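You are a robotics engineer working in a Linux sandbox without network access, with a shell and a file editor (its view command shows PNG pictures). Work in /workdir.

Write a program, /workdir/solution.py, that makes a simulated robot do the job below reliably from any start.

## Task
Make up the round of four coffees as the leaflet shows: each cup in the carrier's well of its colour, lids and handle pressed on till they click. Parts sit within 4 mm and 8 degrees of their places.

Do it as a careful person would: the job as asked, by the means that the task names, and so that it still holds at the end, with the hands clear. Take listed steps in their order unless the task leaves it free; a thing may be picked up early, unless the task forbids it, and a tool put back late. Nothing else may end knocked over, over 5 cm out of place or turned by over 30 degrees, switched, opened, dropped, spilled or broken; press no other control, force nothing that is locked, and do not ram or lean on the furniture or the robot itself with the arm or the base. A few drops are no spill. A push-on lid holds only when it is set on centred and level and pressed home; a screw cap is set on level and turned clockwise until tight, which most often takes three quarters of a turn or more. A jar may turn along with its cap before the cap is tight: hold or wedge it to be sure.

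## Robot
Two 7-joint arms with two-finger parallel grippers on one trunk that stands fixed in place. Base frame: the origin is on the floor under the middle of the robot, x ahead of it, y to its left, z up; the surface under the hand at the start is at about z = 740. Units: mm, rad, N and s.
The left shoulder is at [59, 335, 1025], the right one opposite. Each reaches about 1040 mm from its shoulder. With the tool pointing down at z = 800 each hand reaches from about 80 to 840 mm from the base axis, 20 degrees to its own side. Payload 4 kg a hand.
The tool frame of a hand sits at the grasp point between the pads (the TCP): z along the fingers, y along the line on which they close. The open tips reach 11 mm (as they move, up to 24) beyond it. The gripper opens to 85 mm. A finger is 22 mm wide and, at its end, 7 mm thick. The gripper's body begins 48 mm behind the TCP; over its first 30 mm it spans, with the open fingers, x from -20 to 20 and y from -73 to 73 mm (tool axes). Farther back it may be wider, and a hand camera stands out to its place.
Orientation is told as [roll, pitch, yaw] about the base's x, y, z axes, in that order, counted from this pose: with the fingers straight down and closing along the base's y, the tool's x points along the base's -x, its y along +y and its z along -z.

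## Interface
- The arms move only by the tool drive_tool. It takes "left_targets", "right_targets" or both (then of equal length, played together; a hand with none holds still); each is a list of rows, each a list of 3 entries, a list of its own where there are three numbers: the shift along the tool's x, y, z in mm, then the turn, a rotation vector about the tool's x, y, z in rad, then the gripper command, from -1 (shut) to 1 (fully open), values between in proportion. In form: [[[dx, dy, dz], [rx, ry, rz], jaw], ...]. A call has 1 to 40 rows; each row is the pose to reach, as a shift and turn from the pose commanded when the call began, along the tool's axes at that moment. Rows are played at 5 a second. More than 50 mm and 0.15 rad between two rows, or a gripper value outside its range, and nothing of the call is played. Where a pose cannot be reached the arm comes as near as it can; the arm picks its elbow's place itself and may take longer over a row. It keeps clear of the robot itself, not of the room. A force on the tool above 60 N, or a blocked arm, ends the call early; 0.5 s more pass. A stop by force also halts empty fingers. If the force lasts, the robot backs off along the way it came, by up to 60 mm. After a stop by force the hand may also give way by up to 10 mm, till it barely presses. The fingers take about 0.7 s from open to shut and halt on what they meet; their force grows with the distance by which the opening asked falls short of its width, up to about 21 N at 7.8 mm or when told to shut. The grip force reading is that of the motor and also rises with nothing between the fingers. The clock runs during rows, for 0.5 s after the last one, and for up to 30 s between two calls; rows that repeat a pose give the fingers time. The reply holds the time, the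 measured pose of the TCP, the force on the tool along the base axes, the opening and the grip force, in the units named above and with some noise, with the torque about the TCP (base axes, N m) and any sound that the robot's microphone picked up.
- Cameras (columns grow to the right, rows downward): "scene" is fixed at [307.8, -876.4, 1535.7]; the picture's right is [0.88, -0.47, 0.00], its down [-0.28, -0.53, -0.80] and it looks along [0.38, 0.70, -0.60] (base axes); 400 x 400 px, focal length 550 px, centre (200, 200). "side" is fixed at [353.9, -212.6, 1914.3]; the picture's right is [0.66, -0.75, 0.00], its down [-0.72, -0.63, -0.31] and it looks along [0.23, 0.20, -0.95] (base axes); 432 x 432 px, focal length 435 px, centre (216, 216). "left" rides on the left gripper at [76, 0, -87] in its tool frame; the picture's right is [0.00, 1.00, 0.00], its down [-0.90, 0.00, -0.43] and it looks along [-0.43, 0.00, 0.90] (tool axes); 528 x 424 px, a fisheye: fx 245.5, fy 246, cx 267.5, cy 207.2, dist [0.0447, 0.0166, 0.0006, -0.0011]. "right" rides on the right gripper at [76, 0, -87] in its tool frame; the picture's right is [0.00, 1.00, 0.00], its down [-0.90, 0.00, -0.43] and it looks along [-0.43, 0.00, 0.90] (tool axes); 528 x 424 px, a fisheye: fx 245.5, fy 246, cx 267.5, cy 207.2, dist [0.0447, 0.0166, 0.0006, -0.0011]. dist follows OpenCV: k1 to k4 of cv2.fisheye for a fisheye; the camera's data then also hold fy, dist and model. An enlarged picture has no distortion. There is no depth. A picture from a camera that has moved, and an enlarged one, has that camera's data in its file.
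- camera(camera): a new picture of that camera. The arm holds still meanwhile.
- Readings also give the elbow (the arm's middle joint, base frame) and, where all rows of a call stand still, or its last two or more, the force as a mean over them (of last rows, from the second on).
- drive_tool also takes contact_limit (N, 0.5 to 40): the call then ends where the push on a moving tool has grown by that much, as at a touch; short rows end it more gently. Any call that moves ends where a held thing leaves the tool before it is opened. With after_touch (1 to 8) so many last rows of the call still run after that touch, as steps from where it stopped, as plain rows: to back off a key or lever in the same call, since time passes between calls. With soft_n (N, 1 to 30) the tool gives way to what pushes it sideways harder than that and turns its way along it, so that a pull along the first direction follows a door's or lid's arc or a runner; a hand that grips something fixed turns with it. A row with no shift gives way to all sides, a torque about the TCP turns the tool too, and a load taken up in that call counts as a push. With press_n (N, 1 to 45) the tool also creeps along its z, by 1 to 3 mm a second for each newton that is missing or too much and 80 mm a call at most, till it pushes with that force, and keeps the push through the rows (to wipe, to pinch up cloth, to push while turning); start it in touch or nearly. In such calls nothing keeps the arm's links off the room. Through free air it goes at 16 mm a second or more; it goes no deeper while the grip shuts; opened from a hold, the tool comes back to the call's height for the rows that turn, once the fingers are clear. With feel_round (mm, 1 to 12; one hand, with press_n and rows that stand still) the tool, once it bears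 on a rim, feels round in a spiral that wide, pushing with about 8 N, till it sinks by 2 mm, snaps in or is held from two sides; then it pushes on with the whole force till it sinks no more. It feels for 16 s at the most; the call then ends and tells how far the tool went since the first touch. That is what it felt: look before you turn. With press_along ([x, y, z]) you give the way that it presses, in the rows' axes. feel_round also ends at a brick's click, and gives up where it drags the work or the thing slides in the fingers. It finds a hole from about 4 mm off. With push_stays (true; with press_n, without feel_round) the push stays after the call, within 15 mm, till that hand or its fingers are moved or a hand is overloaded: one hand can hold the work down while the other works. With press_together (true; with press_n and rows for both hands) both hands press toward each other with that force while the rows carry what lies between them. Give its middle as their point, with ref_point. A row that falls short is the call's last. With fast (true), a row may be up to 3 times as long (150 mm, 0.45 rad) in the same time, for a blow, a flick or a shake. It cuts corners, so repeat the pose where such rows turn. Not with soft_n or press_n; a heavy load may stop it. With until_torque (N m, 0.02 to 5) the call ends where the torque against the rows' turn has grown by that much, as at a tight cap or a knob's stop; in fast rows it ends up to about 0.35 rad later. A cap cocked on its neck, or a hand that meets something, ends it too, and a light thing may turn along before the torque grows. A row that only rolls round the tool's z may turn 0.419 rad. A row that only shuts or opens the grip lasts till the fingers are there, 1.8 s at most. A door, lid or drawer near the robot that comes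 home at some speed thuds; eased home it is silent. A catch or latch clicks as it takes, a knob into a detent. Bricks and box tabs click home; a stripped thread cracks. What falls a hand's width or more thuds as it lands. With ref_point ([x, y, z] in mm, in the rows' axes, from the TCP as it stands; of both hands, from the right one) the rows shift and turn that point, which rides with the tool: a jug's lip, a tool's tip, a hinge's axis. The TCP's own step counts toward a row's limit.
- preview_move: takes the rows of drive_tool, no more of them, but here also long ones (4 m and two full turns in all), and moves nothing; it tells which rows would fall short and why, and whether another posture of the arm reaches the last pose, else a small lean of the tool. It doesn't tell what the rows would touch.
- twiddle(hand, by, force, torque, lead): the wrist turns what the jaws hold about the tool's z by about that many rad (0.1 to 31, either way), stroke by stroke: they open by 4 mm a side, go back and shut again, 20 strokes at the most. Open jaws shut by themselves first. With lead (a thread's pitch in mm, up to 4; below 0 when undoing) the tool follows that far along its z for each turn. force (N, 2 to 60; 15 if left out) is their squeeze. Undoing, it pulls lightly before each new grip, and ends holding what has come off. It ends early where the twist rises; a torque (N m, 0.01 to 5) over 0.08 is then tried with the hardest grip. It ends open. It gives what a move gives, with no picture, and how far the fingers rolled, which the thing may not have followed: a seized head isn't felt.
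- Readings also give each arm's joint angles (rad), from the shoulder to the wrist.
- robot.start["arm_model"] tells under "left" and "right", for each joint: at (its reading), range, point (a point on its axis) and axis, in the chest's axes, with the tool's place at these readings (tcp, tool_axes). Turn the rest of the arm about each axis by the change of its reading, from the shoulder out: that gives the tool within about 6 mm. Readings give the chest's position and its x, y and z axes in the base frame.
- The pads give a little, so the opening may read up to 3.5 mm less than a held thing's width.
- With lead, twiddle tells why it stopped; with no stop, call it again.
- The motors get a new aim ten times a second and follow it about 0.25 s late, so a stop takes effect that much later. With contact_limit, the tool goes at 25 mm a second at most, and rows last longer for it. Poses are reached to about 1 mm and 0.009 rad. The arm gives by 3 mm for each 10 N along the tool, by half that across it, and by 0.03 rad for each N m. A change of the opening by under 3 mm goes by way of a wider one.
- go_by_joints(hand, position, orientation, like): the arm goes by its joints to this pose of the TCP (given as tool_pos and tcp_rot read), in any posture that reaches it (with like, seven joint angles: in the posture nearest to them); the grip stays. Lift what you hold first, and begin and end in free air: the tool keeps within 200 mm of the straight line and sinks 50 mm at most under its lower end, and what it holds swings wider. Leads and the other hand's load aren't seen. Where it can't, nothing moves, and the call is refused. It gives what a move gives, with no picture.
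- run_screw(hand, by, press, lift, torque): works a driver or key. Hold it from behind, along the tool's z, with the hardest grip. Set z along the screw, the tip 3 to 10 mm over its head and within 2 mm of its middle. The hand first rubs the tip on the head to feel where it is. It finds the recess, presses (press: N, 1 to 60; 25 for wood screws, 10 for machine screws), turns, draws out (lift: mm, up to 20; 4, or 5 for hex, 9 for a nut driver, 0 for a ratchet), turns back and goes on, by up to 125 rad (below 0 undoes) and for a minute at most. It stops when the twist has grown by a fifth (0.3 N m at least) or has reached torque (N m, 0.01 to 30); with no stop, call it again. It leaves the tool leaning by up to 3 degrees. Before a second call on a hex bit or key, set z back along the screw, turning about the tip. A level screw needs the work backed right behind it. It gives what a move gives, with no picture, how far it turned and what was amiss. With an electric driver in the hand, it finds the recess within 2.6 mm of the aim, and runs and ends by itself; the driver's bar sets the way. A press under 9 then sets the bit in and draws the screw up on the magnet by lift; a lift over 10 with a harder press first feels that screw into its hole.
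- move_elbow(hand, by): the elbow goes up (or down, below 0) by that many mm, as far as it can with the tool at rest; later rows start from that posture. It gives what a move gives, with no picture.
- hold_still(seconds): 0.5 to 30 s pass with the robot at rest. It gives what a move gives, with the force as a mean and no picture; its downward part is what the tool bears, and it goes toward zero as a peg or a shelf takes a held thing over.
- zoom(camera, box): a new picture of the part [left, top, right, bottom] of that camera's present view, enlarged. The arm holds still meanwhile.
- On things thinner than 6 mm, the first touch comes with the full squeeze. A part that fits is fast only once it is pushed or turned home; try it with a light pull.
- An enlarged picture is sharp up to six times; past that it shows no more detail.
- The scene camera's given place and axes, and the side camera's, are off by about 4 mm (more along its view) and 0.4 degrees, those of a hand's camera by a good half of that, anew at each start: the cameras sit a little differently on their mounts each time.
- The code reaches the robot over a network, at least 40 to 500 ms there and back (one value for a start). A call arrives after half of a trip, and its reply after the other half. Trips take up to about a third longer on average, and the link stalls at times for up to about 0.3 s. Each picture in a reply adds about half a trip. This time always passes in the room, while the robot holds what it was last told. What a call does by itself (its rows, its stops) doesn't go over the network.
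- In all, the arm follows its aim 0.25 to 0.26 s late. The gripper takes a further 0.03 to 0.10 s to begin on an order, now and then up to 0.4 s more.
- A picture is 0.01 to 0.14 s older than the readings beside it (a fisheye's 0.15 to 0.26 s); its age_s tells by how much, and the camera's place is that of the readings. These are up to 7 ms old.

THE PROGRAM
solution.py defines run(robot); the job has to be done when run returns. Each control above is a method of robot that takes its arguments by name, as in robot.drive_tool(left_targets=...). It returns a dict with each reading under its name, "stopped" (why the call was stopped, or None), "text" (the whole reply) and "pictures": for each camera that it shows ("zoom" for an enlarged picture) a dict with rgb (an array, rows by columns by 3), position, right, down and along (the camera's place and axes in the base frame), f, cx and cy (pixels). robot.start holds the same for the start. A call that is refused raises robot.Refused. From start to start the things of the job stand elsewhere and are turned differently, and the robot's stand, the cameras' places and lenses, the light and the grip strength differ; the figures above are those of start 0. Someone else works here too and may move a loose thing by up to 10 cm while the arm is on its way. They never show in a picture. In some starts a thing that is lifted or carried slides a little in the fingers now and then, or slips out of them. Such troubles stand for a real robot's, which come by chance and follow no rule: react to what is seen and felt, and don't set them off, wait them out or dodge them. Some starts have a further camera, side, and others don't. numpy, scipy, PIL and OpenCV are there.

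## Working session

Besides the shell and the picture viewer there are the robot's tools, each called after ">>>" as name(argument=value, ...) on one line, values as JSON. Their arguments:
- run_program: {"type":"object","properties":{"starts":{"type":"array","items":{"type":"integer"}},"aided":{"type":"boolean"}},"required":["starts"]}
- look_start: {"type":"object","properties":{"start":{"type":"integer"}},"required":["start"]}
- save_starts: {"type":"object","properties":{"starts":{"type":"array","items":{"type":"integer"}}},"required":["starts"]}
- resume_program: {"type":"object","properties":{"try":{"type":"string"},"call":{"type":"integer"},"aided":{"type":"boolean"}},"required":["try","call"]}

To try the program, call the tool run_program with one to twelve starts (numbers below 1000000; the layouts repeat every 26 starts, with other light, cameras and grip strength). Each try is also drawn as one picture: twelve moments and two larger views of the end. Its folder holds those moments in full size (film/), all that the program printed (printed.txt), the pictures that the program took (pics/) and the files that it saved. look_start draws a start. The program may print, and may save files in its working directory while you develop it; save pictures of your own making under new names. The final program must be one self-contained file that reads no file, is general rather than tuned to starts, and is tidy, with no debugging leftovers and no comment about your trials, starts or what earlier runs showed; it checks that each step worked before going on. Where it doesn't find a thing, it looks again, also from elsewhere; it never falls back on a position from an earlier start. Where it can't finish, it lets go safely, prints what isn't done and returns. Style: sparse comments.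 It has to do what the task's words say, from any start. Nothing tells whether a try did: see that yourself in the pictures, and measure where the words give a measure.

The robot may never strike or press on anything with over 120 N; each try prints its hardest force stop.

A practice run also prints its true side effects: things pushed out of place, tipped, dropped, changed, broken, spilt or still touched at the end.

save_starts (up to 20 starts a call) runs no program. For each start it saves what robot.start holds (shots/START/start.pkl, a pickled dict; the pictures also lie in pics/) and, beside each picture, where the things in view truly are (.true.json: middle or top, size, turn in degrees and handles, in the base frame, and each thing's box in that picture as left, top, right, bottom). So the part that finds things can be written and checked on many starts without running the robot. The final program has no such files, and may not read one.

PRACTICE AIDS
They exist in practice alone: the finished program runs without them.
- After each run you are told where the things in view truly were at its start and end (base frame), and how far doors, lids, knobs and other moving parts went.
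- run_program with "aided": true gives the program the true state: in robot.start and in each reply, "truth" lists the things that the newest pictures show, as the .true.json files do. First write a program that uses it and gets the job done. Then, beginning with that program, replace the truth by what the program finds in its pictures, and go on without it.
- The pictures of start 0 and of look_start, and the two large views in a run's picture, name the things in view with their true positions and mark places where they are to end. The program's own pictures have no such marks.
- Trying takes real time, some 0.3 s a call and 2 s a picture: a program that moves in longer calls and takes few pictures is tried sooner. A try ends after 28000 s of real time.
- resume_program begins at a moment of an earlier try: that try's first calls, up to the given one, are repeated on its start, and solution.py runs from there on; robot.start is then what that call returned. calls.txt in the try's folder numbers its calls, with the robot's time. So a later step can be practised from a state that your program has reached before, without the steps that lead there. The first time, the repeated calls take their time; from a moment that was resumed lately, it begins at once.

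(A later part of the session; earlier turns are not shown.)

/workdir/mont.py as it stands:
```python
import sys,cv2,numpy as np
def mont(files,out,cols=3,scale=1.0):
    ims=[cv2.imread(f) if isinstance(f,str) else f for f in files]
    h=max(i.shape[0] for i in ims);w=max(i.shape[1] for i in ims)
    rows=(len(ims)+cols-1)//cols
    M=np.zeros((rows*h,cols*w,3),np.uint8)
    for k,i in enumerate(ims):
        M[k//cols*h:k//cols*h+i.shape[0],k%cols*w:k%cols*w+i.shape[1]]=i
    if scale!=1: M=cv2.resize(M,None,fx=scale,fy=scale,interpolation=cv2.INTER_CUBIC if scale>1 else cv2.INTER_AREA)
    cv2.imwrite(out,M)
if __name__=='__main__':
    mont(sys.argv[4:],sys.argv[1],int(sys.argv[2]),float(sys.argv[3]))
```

```bash
cd /workdir && cat dev/26_search.py dev/30_plan.py
```

```text
def rate(probes, poses, views):
    """The share of the probes' points that look as they should, for each pose."""
    total, weight = 0.3 * 0.03, 0.03
    for probe in probes:
        points = place(poses, probe.points)
        normals = np.atleast_2d(probe.normals) @ np.swapaxes(poses.R, -1, -2)
        for view in views:
            rays = view.camera.p - points
            distances = np.sqrt((rays * rays).sum(-1))
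            pixels = view.project(points)
            weights = ramp((rays * normals).sum(-1) / distances, 0, 0.25) * view.sees(pixels)
            weights *= np.minimum(view.data['f'] / distances, 0.8) / len(probes)
            total = total + (weights * view.read(view.channels[probe.channel], pixels)).mean(-1)
            weight = weight + weights.mean(-1)
    return total / weight


def candidates(thing, spots, views, count):
    """The likeliest poses of a thing, well apart, with their scores."""
    turns = len(thing.stances)
    poses, scores = Pose(spots, np.tile(thing.stances[turns // 2], (len(spots), 1, 1))), np.ones(len(spots))
    for stage, probes in enumerate(thing.marks + thing.turned_marks):
        if stage == len(thing.marks):
            best = np.argsort(-scores)[:40000 // turns]
            poses = Pose(np.repeat(poses.p[best], turns, 0), np.tile(thing.stances, (len(best), 1, 1)))
            scores = np.repeat(np.sqrt(scores[best]), turns)
        if len(scores):
            scores = scores * rate(probes, poses, views)
            keep = scores > max(0.25 * scores.max(), 0.32 * 0.4 ** stage)
            poses, scores = pick(poses, keep), scores[keep]
    found = []
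    while len(found) < count and scores.any():
        best = scores.argmax()
        found.append((pick(poses, best), scores[best]))
        scores = scores * (np.linalg.norm(poses.p - poses.p[best], axis=1) > 16)
    return found


class Scene:
    """What is known about the things on the table."""

    def __init__(self):
        self.table = NOMINAL_TABLE
        self.carrier, self.leaflet, self.handle = Carrier('carrier'), Leaflet('leaflet'), Handle('handle')
        self.cups, self.lids = [Cup(colour) for colour in COLOURS], [Lid('lid') for _ in COLOURS]
        self.things = [self.carrier, self.leaflet, *self.cups, *self.lids, self.handle]
        self.riders, self.views = [], []

    def others(self, *things):
        return [other for other in self.things if other.pose and other not in things]

    def put(self, thing, pose):
        """Notes a new pose; what stands on the carrier goes along with it."""
        if thing is self.carrier:
            for rider in self.riders:
                rider.pose = compose(pose, compose(inverse(thing.pose), rider.pose))
        thing.pose = pose

    def rests(self, thing, pose):
        """The heights at which a thing's origin may be at that place."""
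        perches = thing.perches(self)
        near = perches[np.linalg.norm(perches - pose.p, axis=1) < 18]
        return near[:, 2] if len(near) else self.table + np.array(thing.levels)

    def measure(self, thing, view, reach=6):
        """Refines the pose from one view. Tells whether the thing was there."""
        others = self.others(thing)
        result = fit(thing, thing.pose, [view], thing.leeway, reach, others)
        if result.count < 22 or result.support < thing.LEAST_SUPPORT:
            return False
        ray = result.pose.p - view.camera.p
        rest = min(self.rests(thing, result.pose) - result.pose.p[2], key=abs)
        if abs(rest) < 0.04 * np.linalg.norm(ray):
            leeway = np.multiply(thing.leeway, [1, 1, 0, 1, 1, 1])
            result = fit(thing, shifted(result.pose, rest * ray / ray[2]), [view], leeway, 2, others)
        elif not -35 < rest < 0:
            return False
        self.put(thing, result.pose)
        thing.sure = True
        return True

    def exposure(self, thing, view):
        """How well a view shows the thing where it is taken to be, in pixels a mm."""
        points = place(thing.pose, thing.points[::5])
        seen = view.sees(view.project(points))
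        for other in self.others(thing, *(self.riders if thing is self.carrier else ())):
            seen &= ~other.hides(points, view.camera.p)
        return seen.mean() ** 2 * view.data['f'] / np.linalg.norm(thing.pose.p - view.camera.p)

    def find(self, thing, views, near=None):
        """Searches the whole table, or round near. Tells whether the thing was found."""
        xs, ys = np.arange(300, 1060, 5), np.arange(-620, 620, 5)
        if near is not None:
            xs, ys = near[0] + np.arange(-140, 141, 4), near[1] + np.arange(-140, 141, 4)
        spots = grid(xs, ys, self.table + np.array(thing.levels))
        for other in self.others(thing, *(self.riders if thing is self.carrier else ())):
            if isinstance(other, (Carrier, Leaflet, type(thing))):
                spots = spots[other.distance(spots * [1, 1, 0] + (other.pose.p[2] - 3 * isinstance(other, Cup)) * UP) > 8]
        if isinstance(thing, Cup):
            spots = np.concatenate([spots, thing.perches(self)])
        before = thing.pose
        for pose, score in candidates(thing, spots, views, 6):
            if thing is self.leaflet:
                thing.pose, thing.sure = (pose, True) if score > 0.55 else (before, False)
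                return thing.sure
            self.put(thing, pose)
            clearest = sorted((view for view in views if view.arm), key=lambda view: -self.exposure(thing, view))
            if any(self.exposure(thing, view) > 0.25 and self.measure(thing, view, 8) for view in clearest[:2]):
                return True
        if before:
            self.put(thing, before)
        thing.pose, thing.sure = before, False
        return False

    def track(self, thing, view):
        """Finds a thing where it was, or near there."""
        return self.measure(thing, view) or self.measure(thing, view, 13) or self.find(thing, [view], thing.pose.p)

    def carrier_stayed(self, view):
        """Whether what the view shows of the carrier and its riders is still in place."""
        borne_out = expected = 0
        for thing in (self.carrier, *self.riders):
            result = fit(thing, thing.pose, [view], (3, 3, 0, 0, 0, 0), 3, self.others(thing))
            borne_out += result.count * result.support * (np.linalg.norm(result.pose.p - thing.pose.p) < 3)
            expected += result.count
        return borne_out > 0.4 * expected


CARRY_HEIGHT = 95.0
SIGHT_LINE, SIGHT_LINE_PAST_LOAD = np.array([-0.24, 0.0, 0.97]), np.array([0.1, 0.0, 1.0])

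Seat = namedtuple('Seat', 'poses costs')


def hand_cloud(opening):
    """Points all over the hand, its camera and the wrist, in tool axes."""
    blocks = hand_blocks(opening) + [box_corners((58, 98), (-17, 17), (-118, -74)),
                                     box_corners((30, 85), (-47, 47), (-175, -120)),
                                     box_corners((-62, -35), (-20, 20), (-130, -90))]
    first, second = np.triu_indices(8)
    wrist = lathe(*[(48, z) for z in range(-340, -90, 48)], count=10)
    return np.concatenate([wrist, *((block[first] + block[second]) / 2 for block in blocks)])


def camera_side(R):
    """The level direction from the fingers to the camera."""
    return -spin(yaw_of(R))[..., 0]


def outward(arm, point):
    return unit((point - arm.shoulder) * [1, 1, 0])


class Planner:
    def __init__(self, scene):
        self.scene = scene
        self.grudges = []

    def cloud(self, arm):
        cloud = hand_cloud(arm.load.WIDTH if arm.load else max(arm.jaw, arm.opening))
        return np.concatenate([cloud, place(arm.hold, arm.load.points)]) if arm.load else cloud

    def clearance(self, poses, cloud, *ignored):
        points = place(poses, cloud)
        gaps = [other.distance(points).min(-1) for other in self.scene.others(*ignored)]
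        return np.min([np.full(points.shape[:-2], 40.0), *gaps], axis=0)

    def hover(self, poses, cloud):
        """The same poses, raised till they pass over all that stands on the table."""
        height = CARRY_HEIGHT + 60 * (self.scene.handle in self.scene.riders)
        lack = self.scene.table + height - place(poses, cloud)[..., 2].min(-1)
        return shifted(poses, np.multiply.outer(np.maximum(lack, 0), UP))

    def station_costs(self, arm, poses, thing, hold, opening):
        """For tool poses that take or leave a thing, with the way straight up from there."""
        above = self.hover(poses, place(hold, thing.points))
        costs = (arm.strain(poses) + arm.strain(above)) / 2
        able = np.isfinite(costs)
        cloud = np.concatenate([hand_cloud(opening), hand_cloud(thing.WIDTH)[60::7]])
        gaps = [self.clearance(Pose((poses.p + t * (above.p - poses.p))[able], poses.R[able]), cloud, thing)
                for t in (0, 0.3, 0.65)]
        gap = np.min(gaps, axis=0)
        costs[able] += np.where(gap < 1.5, np.inf, (np.maximum(14 - gap, 0) / 7) ** 2)
        return costs

    def has_room(self, arm, tool, thing, hold, opening):
        return np.isfinite(self.station_costs(arm, pick(tool, None), thing, hold, opening)[0])

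    def seat_costs(self, arm, thing, seat, hold):
        tools = compose(seat.poses, inverse(hold))
        aside = shifted(self.hover(tools, place(hold, thing.points)), -thing.SIDESTEP * camera_side(tools.R))
        costs = self.station_costs(arm, tools, thing, hold, thing.RELEASE) + arm.strain(aside) / 3
        return tools, costs + seat.costs + self.misgivings(thing, tools)

    def misgivings(self, thing, tools):
        """A cost for tool poses like those that failed with this thing."""
        costs = np.zeros(len(tools.p))
        for other, failed in self.grudges:
            alike = abs(wrap(yaw_of(tools.R) - yaw_of(failed.R), np.pi)) < 0.45
            costs += 3 * (other is thing) * alike * (np.linalg.norm(tools.p - failed.p, axis=1) < 30)
        return costs

    def clutter(self, thing, tools):
        """A cost for fingertips that would not come down on bare table."""
        tips = grid((-13, 0, 13), thing.OPENING / 2 + np.array([3, 11]), 0)
        spots = Probe(np.concatenate([tips, -tips]), UP, 'bare')
        level = Pose(np.tile([*thing.pose.p[:2], self.scene.table], (len(tools.p), 1)), spin(yaw_of(tools.R)))
        return 8 * (1 - rate([spots], level, [view for view in self.scene.views if view.arm]))

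    def choose_grip(self, arms, thing, seat, active):
        """The arm and the tool pose, in the thing's frame, that suit both taking and placing it."""
        best, choice = np.inf, None
        for arm in arms:
            for grip, extra in thing.grips:
                grips = compose(Pose(np.zeros(3), thing.symmetries), grip)
                tools = compose(thing.pose, grips)
                taking = self.station_costs(arm, tools, thing, inverse(grip), thing.OPENING)
                taking += extra + 0.4 * (arm is not active) + self.misgivings(thing, tools)
                if isinstance(thing, Lid):
                    taking += self.clutter(thing, tools)
                if taking.min() < best:
                    seats, placing = self.seat_costs(arm, thing, seat, inverse(grip))
                    rolls = np.subtract.outer(arm.posture(tools)[3], arm.posture(seats)[3])
                    costs = (np.add.outer(taking, placing) + 0.15 * abs(rolls)).min(1)
                    if costs.min() < best:
                        best, choice = costs.min(), (arm, pick(grips, costs.argmin()))
        if choice is None:
            raise Setback(f'no grip brings the {thing.name} to its place')
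        return choice

    def choose_seat(self, arm, seat):
        """The index of the seat's pose that suits the thing as it is held."""
        tools, costs = self.seat_costs(arm, arm.load, seat, arm.hold)
        costs += 0.3 * abs(arm.posture(tools)[3] - arm.posture(arm.ordered)[3])
        if not np.isfinite(costs.min()):
            raise Setback(f'the {arm.load.name} cannot be placed with this grip')
        return costs.argmin()

    def choose_bar_grip(self, arms, active):
        """The arm and the grip, in the handle's frame, for turning the standing handle by its bar."""
        handle = self.scene.handle
        twist = wrap(yaw_of(self.scene.carrier.pose.R) - yaw_of(handle.pose.R), np.pi)
        choices = []
        for arm in arms:
            for grip, extra in handle.bar_grips:
                tool = compose(handle.pose, grip)
                poses = sweep(shifted(tool, 45 * UP), Pose(tool.p, spin(twist) @ tool.R))
                cost = arm.strain(poses).mean() + extra + (arm is not active) + self.misgivings(handle, pick(tool, None))
                choices.append((cost[0], arm, grip))
        cost, arm, grip = min(choices, key=lambda choice: choice[0])
        if not np.isfinite(cost):
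            raise Setback('the bar of the handle is out of reach')
        return arm, grip

    def vantage(self, arm, target, distance, yaw=0.0, tilt=-0.25):
        """A pose from which the hand's camera sees target; yaw 0 has the camera on the far side."""
        out = outward(arm, target)
        yaws, tilts, backs = grid(yaw + np.arange(-1.5, 1.6, 0.25), tilt + np.arange(-0.3, 0.31, 0.15), range(0, 200, 30)).T
        headings, cloud = np.arctan2(out[1], out[0]) + np.pi + yaws, self.cloud(arm)
        R = spin(headings - yaw_of(arm.ordered.R)) @ arm.ordered.R if isinstance(arm.load, Cup) else aim(headings, tilts)
        sight = CAMERA_MOUNT + distance * (SIGHT_LINE_PAST_LOAD if arm.load else SIGHT_LINE)
        poses = self.hover(Pose(target - R @ sight - np.outer(backs, out), R), cloud)
        costs = arm.strain(poses) + (yaws - yaw) ** 2 + (3 * (tilts - tilt)) ** 2 + (backs / 70) ** 2
        for best in np.argsort(costs)[:60]:
            if np.isfinite(costs[best]) and self.clearance(pick(poses, best), cloud, arm.load) > 25:
                return pick(poses, best)
        raise Setback(f'the {arm.name} hand finds no place to look from')

    def routes(self, arm, goal):
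        """Free paths to goal, the easiest first. The wrist turns the way that keeps joint 7 off its stop."""
        start, cloud = arm.ordered, self.cloud(arm)
        joint = arm.reading('joint angles')[6]
        ends = Pose(np.array([start.p, goal.p]), np.array([start.R, goal.R]))
        margin = min(18, self.clearance(ends, cloud, arm.load).min() - 2)
        found = []
        for turns in (0, -1, 1):
            direct = sweep(start, goal, wrap(yaw_of(goal.R) - yaw_of(start.R)) + 2 * np.pi * turns, least=16)
            arch = np.sin(np.linspace(0, np.pi, len(direct.p))).clip(0)[:, None] ** 0.7
            for back, up in ((0, 0), (0, 50), (70, 0), (-70, 0), (70, 80), (150, 30), (150, 150), (-130, 60)):
                path = shifted(direct, arch * (up * UP - back * outward(arm, direct.p)))
                rolls = np.unwrap(arm.posture(path)[3])
                if abs(rolls[-1] + 2 * np.pi * round((joint - rolls[0]) / (2 * np.pi))) < np.pi:
                    found.append((np.minimum(arm.strain(path), 25).mean() + np.hypot(back, up) / 60, path))
        for _, path in sorted(found, key=lambda entry: entry[0]):
            path = self.hover(path, cloud)
            if self.clearance(pick(path, slice(None, None, 2)), cloud, arm.load).min() > margin:
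                yield path


def cup_seat(scene, cup):
    well = np.array([*Carrier.WELLS[cup.colour], Carrier.FLOOR + Cup.HEIGHT])
    return Seat(compose(scene.carrier.pose, Pose(np.tile(well, (len(YAWS), 1)), spin(YAWS))), 0)


def lid_seat(cups):
    rims = np.repeat([cup.pose.p for cup in cups], len(YAWS), axis=0)
    return Seat(Pose(rims - Lid.ENTRY * UP, spin(np.tile(YAWS, len(cups)))), 0)


def handle_seat(scene):
    """The pin goes in at any turn; the bar is set straight afterwards."""
    socket = np.tile(Carrier.SOCKET_FLOOR * UP, (len(YAWS), 1))
    return Seat(compose(scene.carrier.pose, Pose(socket, spin(YAWS))), 0.3 * abs(np.sin(YAWS)))
```

```bash
cd /workdir && cat dev/40_job.py dev/90_debug.py dev/data.py dev/ed.py
```

```text
LOOKOUTS = np.array([(620, -280), (570, 220), (790, 280), (430, 10), (860, -330), (430, -350), (430, 360), (760, -10)])
TRIES = 8


class Handler:
    """Looks, travels, takes and brings."""

    def __init__(self, robot):
        self.link = Link(robot)
        self.arms = [Arm(self.link, name) for name in SIDE]
        self.scene = Scene()
        self.planner = Planner(self.scene)
        self.active = None

    def lift_clear(self, arm):
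        above = self.planner.hover(arm.ordered, self.planner.cloud(arm))
        if above.p[2] > arm.ordered.p[2] + 1:
            arm.follow(sweep(arm.ordered, above), 20, 3)

    def travel(self, arm, goal):
        self.lift_clear(arm)
        for path in islice(self.planner.routes(arm, goal), 5):
            if arm.can_follow(path):
                return arm.follow(path, *((30, 3) if arm.load else (45, 2)))
        self.planner.grudges.append((arm.load, goal))
        raise Setback(f'the {arm.name} hand finds no free way')

    def park(self, arm):
        self.travel(arm, Pose(np.array([470.0, 540.0 * arm.side, 1080.0]), aim(np.pi + 0.4 * arm.side)))

    def engage(self, arm):
        if arm is not self.active:
            self.park(next(other for other in self.arms if other is not arm))
            self.active = arm

    def look(self, arm):
        self.link.call('hold_still', seconds=0.7)
        view = View(self.link.call('camera', camera=arm.name)['pictures'][arm.name], arm)
        self.scene.views = [*self.scene.views[-1:], view]
        if arm.load:
            self.check_hold(arm, view)
        return view

    def look_at(self, arm, spot, distance, **how):
        self.engage(arm)
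        self.travel(arm, self.planner.vantage(arm, np.array([*spot[:2], self.scene.table]), distance, **how))
        return self.look(arm)

    def check_hold(self, arm, view):
        """Measures how the load lies in the fingers; it may have slid or swung between the pads."""
        thing, tool = arm.load, arm.pose
        if arm.opening < thing.WIDTH - 8:
            raise Setback(f'the {thing.name} slipped out')
        thing.pose = compose(tool, arm.hold)
        x, y, z = tool.R.T
        swing = np.concatenate([np.cross(y, thing.pose.p - tool.p - 15 * z), y])
        freedoms = np.array([*np.pad([4 * x, 0.6 * y, 4 * z], ((0, 0), (0, 3))), thing.SWING * swing])
        others = self.scene.others(thing)
        before = support(match(thing, thing.pose, view, 1.5, others), thing.pose)
        result = fit(thing, thing.pose, [view], freedoms, 5, others)
        if result.count > 15 and result.support > max(0.55, min(before + 0.12, 0.8)):
            thing.pose, arm.hold = result.pose, compose(inverse(tool), result.pose)

    def sight(self, arm, thing, allowed):
        """Measures a thing anew; it must not have gone farther than allowed."""
        before, view = thing.pose, self.look(arm)
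        if not self.scene.track(thing, view):
            raise Setback(f'the {thing.name} is not where it was')
        if np.linalg.norm((thing.pose.p - before.p)[:2]) > allowed:
            raise Setback(f'the {thing.name} has moved')
        return view

    def check_carrier(self, arm):
        if not self.scene.carrier_stayed(self.look(arm)):
            self.scene.carrier.sure = False
            raise Setback('the carrier has moved')

    def watch_neighbours(self, view, *known):
        for thing in self.scene.others(self.scene.leaflet, *self.scene.riders, *known):
            if self.scene.exposure(thing, view) > 0.6:
                self.scene.track(thing, view)

    def search(self, things, spots, earlier=()):
        """Looks from one place after another till the things are found."""
        for spot in spots:
            missing = [thing for thing in things if not thing.sure]
            if not missing:
                break
            arm = next((arm for arm in self.arms if arm.load), self.arms[int(spot[1] < 0)])
            try:
                view = self.look_at(arm, spot, 390)
            except Setback:
                if arm.load and arm.opening < arm.load.WIDTH - 8:
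                    raise
                continue
            for thing in missing:
                if not (isinstance(thing, Lid) and any(not lid.sure for lid in missing[:missing.index(thing)]
                                                       if isinstance(lid, Lid))):
                    self.scene.find(thing, [view, *earlier])

    def require(self, thing):
        spots = LOOKOUTS
        if thing.pose:
            last = thing.pose.p[:2]
            spots = [last, *sorted(LOOKOUTS, key=lambda spot: np.linalg.norm(spot - last))]
        self.search([thing], spots)
        if not thing.sure:
            raise Setback(f'the {thing.name} was not found')

    def tune_camera(self, arm):
        scene = self.scene
        self.require(scene.carrier)
        views = []
        for distance, yaw, tilt in ((300, -1.5, -0.1), (230, 0, -0.5), (220, 1.5, 0)):
            views.append(self.look_at(arm, scene.carrier.pose.p, distance, yaw=yaw, tilt=tilt))
            if not scene.track(scene.carrier, views[-1]):
                raise Setback('the carrier is not where it was')
        result = calibrate(arm, scene.carrier, views, scene.others(scene.carrier), 4)
        if abs(result.pose.p[2] - NOMINAL_TABLE) < 2.5:
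            result = calibrate(arm, scene.carrier, views, scene.others(scene.carrier), 0.1)
        if result.support < 0.65:
            arm.mount_error = np.zeros(6)
            raise Setback('the views of the carrier do not agree')
        share = 1 / (1 + sum(other.calibrated for other in self.arms))
        scene.table += share * (result.pose.p[2] - scene.table)
        scene.put(scene.carrier, Pose(np.array([*result.pose.p[:2], scene.table]), result.pose.R))
        arm.calibrated = True

    def lower(self, arm, thing, tool, gap):
        """Feels its way down to gap over the tool pose."""
        if arm.feel(tool.p + gap * UP - arm.ordered.p, 3):
            self.planner.grudges.append((thing, tool))
            raise Setback(f'the {arm.name} hand met something on its way down')

    def take(self, thing, seat):
        """Picks a thing up with a grip that suits its seat. Returns the arm."""
        self.require(thing)
        arm, grip = self.planner.choose_grip(self.arms, thing, seat, self.active)
        if not arm.calibrated:
            self.tune_camera(arm)
        self.engage(arm)
        self.lift_clear(arm)
        arm.jaw = thing.OPENING
        self.travel(arm, self.planner.hover(compose(thing.pose, grip), self.planner.cloud(arm)))
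        self.watch_neighbours(self.sight(arm, thing, 25), thing)
        tool = compose(thing.pose, grip)
        if not self.planner.has_room(arm, tool, thing, inverse(grip), thing.OPENING):
            raise Setback(f'there is no room to grip the {thing.name} this way')
        arm.move(self.planner.hover(tool, self.planner.cloud(arm)), 20)
        self.lower(arm, thing, tool, 3)
        self.sight(arm, thing, 6)
        arm.settle(compose(thing.pose, grip))
        arm.set_jaw(0)
        if abs(arm.opening - thing.WIDTH) > 3.5:
            thing.sure = False
            self.planner.grudges.append((thing, tool))
            raise Setback(f'the fingers missed the {thing.name}')
        hold = compose(inverse(arm.pose), thing.pose)
        arm.load, arm.hold, arm.taken_at = thing, Pose(hold.p * [1, 0, 1], hold.R), arm.pose
        self.lift_clear(arm)
        self.look(arm)
        return arm

    def holder(self, thing, seat):
        return next((arm for arm in self.arms if arm.load is thing), None) or self.take(thing, seat)

    def bring(self, arm, seat_of, index):
        """Carries the load to its seat and lowers it till it touches. Returns how far it is then over the seat."""
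        thing, scene = arm.load, self.scene

        def tool():
            return compose(pick(seat_of().poses, index), inverse(arm.hold))

        def above():
            return self.planner.hover(tool(), self.planner.cloud(arm))

        if thing.SIDESTEP:
            self.travel(arm, shifted(above(), -thing.SIDESTEP * camera_side(tool().R)))
        else:
            self.travel(arm, self.planner.vantage(arm, scene.carrier.pose.p, 260))
        view = self.sight(arm, scene.carrier, 25)
        self.watch_neighbours(view, thing, scene.carrier)
        for rider in scene.riders:
            scene.measure(rider, view, 3)
        if not self.planner.has_room(arm, tool(), thing, arm.hold, thing.RELEASE):
            raise Setback(f'there is no room to place the {thing.name} this way')
        self.travel(arm, above())
        self.lower(arm, thing, tool(), thing.ENTRY + 7)
        self.check_carrier(arm)
        arm.settle(shifted(tool(), (thing.ENTRY + 5) * UP), arm.hold.p)
        depth = thing.ENTRY + 5 + (-3 if thing is scene.handle else 4)
        arm.feel(-depth * UP, 2.5, 2.5)
        return arm.pose.p[2] - tool().p[2]

    def release(self, arm):
        thing = arm.load
        thing.pose = compose(arm.pose, arm.hold)
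        if thing is not self.scene.handle:
            thing.pose = Pose(thing.pose.p, np.eye(3))
        arm.set_jaw(thing.RELEASE)
        arm.load = None
        if thing is self.scene.handle:
            arm.move(shifted(arm.ordered, -50 * arm.ordered.R[:, 2]), 20)

    def press(self, arm, forces):
        """Pushes down, harder each time, till it clicks."""
        clicks = self.link.clicks
        for force in forces:
            arm.feel(-(force + 6) * UP, force, 2.5)
            arm.move(arm.pose, 10)
            if self.link.clicks > clicks:
                return True
        return False

    def put_back(self, arm):
        thing = arm.load
        self.travel(arm, self.planner.hover(arm.taken_at, self.planner.cloud(arm)))
        arm.feel(arm.taken_at.p - 3 * UP - arm.ordered.p, 2.5)
        self.release(arm)
        thing.sure = False
        self.lift_clear(arm)

    def recover(self):
        """After a setback: notes what was lost, opens an empty hand and takes it up."""
        self.link.call('hold_still', seconds=0.5)
        arm = self.active
        if arm.load and arm.opening < arm.load.WIDTH - 8:
            thing, arm.load = arm.load, None
            thing.pose = Pose(np.array([*arm.pose.p[:2], self.scene.table + thing.levels[0]]), thing.stances[0])
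            thing.sure = False
        if not arm.load and arm.jaw == 0:
            arm.set_jaw(min(arm.opening + 20, FULL_OPENING))
        self.lift_clear(arm)


class Job(Handler):
    def __init__(self, robot):
        super().__init__(robot)
        self.open_cups = []
        self.done = []

    def survey(self):
        scene, pictures = self.scene, self.link.robot.start['pictures']
        arms = {arm.name: arm for arm in self.arms}
        views = [View(picture, arms.get(name)) for name, picture in pictures.items()]
        scene.find(scene.leaflet, views)
        self.search([thing for thing in scene.things if thing is not scene.leaflet], LOOKOUTS, views)

    def serve(self, cup):
        scene = self.scene
        self.require(scene.carrier)
        if not self.in_well(cup):
            self.set_cup(cup)
        if not self.in_well(cup):
            raise Setback(f'the {cup.name} does not stand in the middle of its well')
        scene.riders.append(cup)
        self.open_cups.append(cup)

    def in_well(self, cup):
        if self.active.load is cup:
            return False
        self.require(cup)
        return np.linalg.norm((cup.pose.p - cup_seat(self.scene, cup).poses.p[0]) * [1, 1, 0.5]) < 3.3

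    def set_cup(self, cup):
        scene = self.scene
        arm = self.holder(cup, cup_seat(scene, cup))
        index = self.planner.choose_seat(arm, cup_seat(scene, cup))
        if self.bring(arm, lambda: cup_seat(scene, cup), index) > 5:
            raise Setback(f'the {cup.name} did not go into its well')
        self.check_carrier(arm)
        self.release(arm)
        self.lift_clear(arm)
        scene.track(cup, self.sight(arm, scene.carrier, 150))

    def cover(self, lid):
        scene = self.scene
        self.require(scene.carrier)
        arm = self.holder(lid, lid_seat(self.open_cups))
        which, index = divmod(self.planner.choose_seat(arm, lid_seat(self.open_cups)), len(YAWS))
        cup = self.open_cups[which]
        if self.bring(arm, lambda: lid_seat([cup]), index) > 4:
            raise Setback(f'the lid did not go over the rim of the {cup.name}')
        if not self.press(arm, (18, 26, 34)):
            raise Setback(f'the lid of the {cup.name} did not click')
        self.release(arm)
        lid.pose = pick(lid_seat([cup]).poses, 0)
        scene.riders.append(lid)
        self.open_cups.remove(cup)

    def stand_handle(self):
        scene, handle = self.scene, self.scene.handle
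        self.require(scene.carrier)
        arm = self.holder(handle, handle_seat(scene))
        index = self.planner.choose_seat(arm, handle_seat(scene))
        if self.bring(arm, lambda: handle_seat(scene), index) > 12:
            raise Setback('the handle did not go into its socket')
        self.check_carrier(arm)
        self.release(arm)
        handle.pose = pick(handle_seat(scene).poses, index)
        scene.riders.append(handle)

    def lock_handle(self):
        """Grips the bar from above, sets it straight and presses it home."""
        scene, handle = self.scene, self.scene.handle
        self.require(scene.carrier)
        arm, grip = self.planner.choose_bar_grip(self.arms, self.active)
        if not arm.calibrated:
            self.tune_camera(arm)
        self.engage(arm)
        self.lift_clear(arm)
        arm.jaw = 44
        self.travel(arm, self.planner.hover(compose(handle.pose, grip), self.planner.cloud(arm)))
        self.sight(arm, scene.carrier, 25)
        tool = compose(handle.pose, grip)
        arm.move(self.planner.hover(tool, self.planner.cloud(arm)), 20)
        self.lower(arm, handle, tool, 2)
        self.check_carrier(arm)
        arm.settle(compose(handle.pose, grip))
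        arm.set_jaw(0)
        if abs(arm.opening - handle.WIDTH) > 3.5:
            raise Setback('the fingers missed the bar of the handle')
        twist = wrap(yaw_of(scene.carrier.pose.R) - yaw_of(handle.pose.R), np.pi)
        handle.pose = Pose(handle.pose.p, spin(twist) @ handle.pose.R)
        arm.follow(sweep(arm.ordered, Pose(arm.ordered.p, spin(twist) @ arm.ordered.R)), 10, 3)
        if not self.press(arm, (10, 18, 28)):
            raise Setback('the handle did not click')
        arm.set_jaw(40)

    def attempt(self, step, *arguments):
        for _ in range(TRIES):
            try:
                return step(*arguments)
            except Setback as setback:
                print(f'Trying again: {setback}.')
                self.recover()
        raise Setback('too many tries')

    def work(self):
        scene = self.scene
        self.survey()
        for cup in scene.cups:
            self.attempt(self.serve, cup)
        while self.open_cups:
            loose = [lid for lid in scene.lids if lid not in scene.riders]
            self.attempt(self.cover, max(loose, key=lambda lid: np.linalg.norm(lid.pose.p[:2]) if lid.sure else 0))
        self.attempt(self.stand_handle)
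        self.attempt(self.lock_handle)
        self.park(self.active)


def run(robot):
    job = Job(robot)
    try:
        job.work()
    except Setback as setback:
        print(f'Not done: {setback}.')


# ---- practice only ----
import pickle, time, traceback
_L = open('trace.txt', 'w'); _LOG = []; _T0 = time.process_time(); _J = []; _N = [0]
def _say(*a):
    print(f'[{_N[0]} {_J[0].link.readings.get("clock", 0):.0f}s]', *a, file=_L, flush=True)
def _f(v, d=1): return '(' + ' '.join(f'{x:.{d}f}' for x in np.atleast_1d(v)) + ')'
def _centre(t):
    z = {Cup: -27, Lid: 8, Handle: 60.5, Carrier: 15.5}[type(t)]
    return t.pose.p + z * t.pose.R[:, 2]
def _err(t):
    if not t.pose or isinstance(t, Leaflet): return ''
    key = {Cup: t.name.split()[0] + ' espresso cup', Lid: 'espresso lid', Handle: 'carrier handle', Carrier: 'cup carrier'}[type(t)]
    c = [o for o in _J[0].link.readings.get('truth') or [] if o['name'] == key]
    s = f'{t.name} {_f(_centre(t))} tilt {np.degrees(np.arccos(min(1, t.pose.R[2, 2]))):.1f}'
    if isinstance(t, Carrier): s += f' yaw {np.degrees(yaw_of(t.pose.R)):.1f}'
    if not c: return s
    o = min(c, key=lambda o: np.linalg.norm(o['centre'] - _centre(t)))
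    e = _centre(t) - o['centre']
    return s + f' ERR {_f(e)}{"!!" if np.linalg.norm(e[:2]) > 2 else ""} true tilt {o["tilt"]} yaw {o["yaw"]}'
_call = Link.call
def _c(self, control, **a):
    r = _call(self, control, **a); _N[0] += 1
    if r.get('stopped') or r.get('heard'):
        arm = _J[0].active or _J[0].arms[0]
        _say('   ', control, 'stopped:', str(r.get('stopped'))[:110], 'heard:', r.get('heard'), _f(arm.pose.p), 'F', _f(arm.force), 'open', arm.opening)
    if control == 'preview_move' and 'fall short' in r['text']: _say('    preview:', r['text'][r['text'].find('(row'):][:200].replace('\n', ' '))
    if control == 'camera':
        j = _J[0]
        _LOG.append(dict(cam=a['camera'], pic=r['pictures'][a['camera']], truth=r.get('truth'), tag=str(_N[0]),
                         state={k: v for k, v in self.readings.items() if k not in ('pictures', 'arm_model', 'truth', 'text')},
                         poses=[t.pose and tuple(t.pose) for t in j.scene.things], table=j.scene.table,
                         riders=[j.scene.things.index(t) for t in j.scene.riders],
                         arms={x.name: (x.mount_error, x.load and j.scene.things.index(x.load), x.hold and tuple(x.hold)) for x in j.arms}))
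        _say(f'  pic {len(_LOG) - 1}', a['camera'])
    return r
Link.call = _c
_fit = fit; _FITS = []
def fit(*a, **k):
    r = _fit(*a, **k); _FITS.append(r); return r
def _wrap(cls, name, after=None, before=None):
    g = getattr(cls, name)
    def w(self, *a, **k):
        if before: before(self, *a, **k)
        r = g(self, *a, **k)
        if after: after(self, r, *a, **k)
        return r
    setattr(cls, name, w)
def _sup(): return f'sup {_FITS[-1].support:.2f}/{_FITS[-1].count}'
_wrap(Scene, 'measure', lambda s, r, t, *a: _say('      measure', r, _sup(), _err(t)))
_wrap(Scene, 'carrier_stayed', lambda s, r, v: _say('      stayed', r, [(round(f.support, 2), f.count) for f in _FITS[-1 - len(s.riders):]]))
_wrap(Scene, 'find', lambda s, r, t, *a: _say('      find', t.name, r, _f(t.pose.p) if r else ''))
_wrap(Handler, 'check_hold', lambda s, r, arm, v: _say('      hold', _sup(), _f(arm.hold.p), 'open', arm.opening, _err(arm.load)))
_wrap(Handler, 'tune_camera', lambda s, r, arm: _say('  tuned', arm.name, _f(arm.mount_error[:3]), _f(arm.mount_error[3:], 4), 'table', _f(s.scene.table), _err(s.scene.carrier)))
_wrap(Handler, 'travel', lambda s, r, arm, g: _say('  at', arm.name, _f(g.p, 0), 'yaw', _f(np.degrees(yaw_of(g.R)), 0), 'tilt', _f(np.degrees(np.arccos(min(1, -g.R[2, 2]))), 0), 'j', _f(arm.reading('joint angles'), 1)))
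_wrap(Handler, 'bring', lambda s, r, arm, *a: _say('  brought', _f(r)))
_wrap(Handler, 'press', lambda s, r, arm, *a: _say('  pressed', r, _f(arm.pose.p), 'F', _f(arm.force)))
_wrap(Arm, 'set_jaw', lambda s, r, o: _say('  jaw', o, '->', s.opening, 'grip', s.reading('grip_force'), _f(s.pose.p), 'F', _f(s.force)))
for _n in ('serve', 'cover', 'stand_handle', 'lock_handle', 'put_back'):
    _wrap(Job, _n, before=lambda s, *a, _n=_n: _say('==', _n, *[x.name for x in a], f'cpu {time.process_time() - _T0:.0f}'))
_wrap(Job, '__init__', before=lambda s, r: _J.append(s))
_si = Setback.__init__
def _sinit(self, *a): _say('  SETBACK', *a); _si(self, *a)
Setback.__init__ = _sinit
_run = run
def run(robot):
    try:
        _run(robot)
    except Exception:
        _say(traceback.format_exc()); raise
    finally:
        _say('end', f'cpu {time.process_time() - _T0:.0f}')
        for l in _LOG: l['pic'] = dict(l['pic'], rgb=np.asarray(l['pic']['rgb'], np.uint8))
        pickle.dump(_LOG, open('log.pkl', 'wb'))
import sys,pickle,glob,json,types,os
import numpy as np
sys.path[:0]=['/workdir','/workdir/dev']
from mont import mont
src=''.join(open(f).read() for f in sorted(glob.glob('/workdir/dev/[1-4][0-9]_*.py')))
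open('/workdir/tmp/sol_mod.py','w').write(src); sys.path.insert(0,'/workdir/tmp')
import sol_mod as S
from sol_mod import *
np.set_printoptions(precision=2,suppress=True,linewidth=170)
AM=pickle.load(open('/workdir/shots/0/start.pkl','rb'))['arm_model']
class Rec:
    "a recorded picture set"
    def __init__(s,log):
        s.log=log; s.link=types.SimpleNamespace(readings=dict(log[0]['state'],arm_model=AM))
        s.arms={h:Arm(s.link,h) for h in SIDE}; s.white={}
    def view(s,i):
        l=s.log[i]; s.link.readings.update(l['state'])
        zoom=l['cam'] in SIDE and l['pic'].get('model')!='fisheye'
        v=View(l['pic'],s.arms.get(l['cam']),s.white.get(l['cam']) if zoom else None)
        s.white[l['cam']]=v.white; v.tag=l['tag']; v.cam=l['cam']; v.truth=l.get('truth'); return v
def load(path):
    d=pickle.load(open(path,'rb')); return Rec(d[1] if isinstance(d,tuple) else d)
def shot(i):
    st=pickle.load(open(f'/workdir/shots/{i}/start.pkl','rb'))
    return Rec([dict(cam=c,pic=p,tag='start',state={k:v for k,v in st.items() if k not in('pictures','arm_model')},truth=json.load(open(f'/workdir/shots/{i}/pics/000_{c}.true.json'))['things']) for c,p in st['pictures'].items()])
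def truth(r):
    T={}
    for l in r.log:
        for t in l['truth'] or []: T[(t['name'],tuple(t['centre']))]=t
    return list(T.values())
COLL=sorted(glob.glob('/workdir/runs/00[89]_*/log.pkl'))
def show(v,scale=1):
    im=v.rgb.astype(np.uint8).copy(); e=cv2.morphologyEx(v.blocked,cv2.MORPH_GRADIENT,np.ones((2,2)))>0; im[e]=(255,0,255)
    return cv2.resize(im[...,::-1],None,fx=scale,fy=scale,interpolation=cv2.INTER_CUBIC)
def things_of(T):
    out=[]
    for t in T:
        c=np.array(t['centre'],float); z0,z1=t['foot_top_z']; y=np.radians(t['yaw']); n=t['name']
        if n=='cup carrier': out.append(Carrier('carrier',Pose(np.array([*c[:2],z0]),spin(y))))
        elif 'espresso cup' in n: out.append(Cup(n.split()[0],Pose(np.array([*c[:2],c[2]+27]),np.eye(3))))
        elif 'lid' in n: out.append(Lid('lid',Pose(np.array([*c[:2],c[2]-8]),np.eye(3))))
        elif 'handle' in n:
            R=spin(y)@turn([np.pi/2,0,0]) if t['tilt']>45 else spin(y)
            out.append(Handle('handle',Pose(c-60.5*R[:,2],R)))
    return out
def draw(v,thing,pose,others=(),size=400,half=None):
    c=v.project(pose.p+pose.R@np.mean([s.centre for s in thing.solids],0)); f=match(thing,pose,v,1.5,others)
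    px=v.project(place(pose,f.points))
    h=half or (np.abs(px-c).max()*1.3 if len(px) else 50); k=size/2/h
    im=cv2.warpAffine(v.rgb.astype(np.uint8),np.array([[k,0,size/2-c[0]*k],[0,k,size/2-c[1]*k]]),(size,size),flags=cv2.INTER_CUBIC)[...,::-1].copy()
    e=misses(f,pose)
    for p,w,m in zip(px,f.weights,e):
        cv2.circle(im,tuple((((p-c)*k+size/2)*8).round().astype(int)),9,(0,255,0) if w>.5 and abs(m)<2.5 else (255,0,255),-1,cv2.LINE_AA,3)
    return im
def replay(r,i):
    "scene, arm and view as they were at picture i"
    l=r.log[i]; sc=Scene(); sc.table=l['table']
    for t,p in zip(sc.things,l['poses']): t.pose=p and Pose(*p); t.sure=bool(p)
    sc.riders=[sc.things[k] for k in l['riders']]
    for n,(me,ld,hd) in l['arms'].items():
        a=r.arms[n]; a.mount_error=me; a.load=None if ld is None else sc.things[ld]; a.hold=hd and Pose(*hd)
    v=r.view(i); a=r.arms.get(l['cam'])
    if a and a.load: a.load.pose=compose(a.pose,a.hold)
    return sc,a,v
def run_(n): return load(sorted(glob.glob(f'/workdir/runs/{n}*/log.pkl'))[-1])
def label(im,s): cv2.putText(im,s,(4,16),0,.5,(0,0,0),3); cv2.putText(im,s,(4,16),0,.5,(255,255,255),1); return im
def sub(f,*pairs):
    f='/workdir/dev/'+f; s=open(f).read()
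    for a,b in pairs:
        assert s.count(a)==1,(f,a,s.count(a))
        s=s.replace(a,b)
    open(f,'w').write(s)
```

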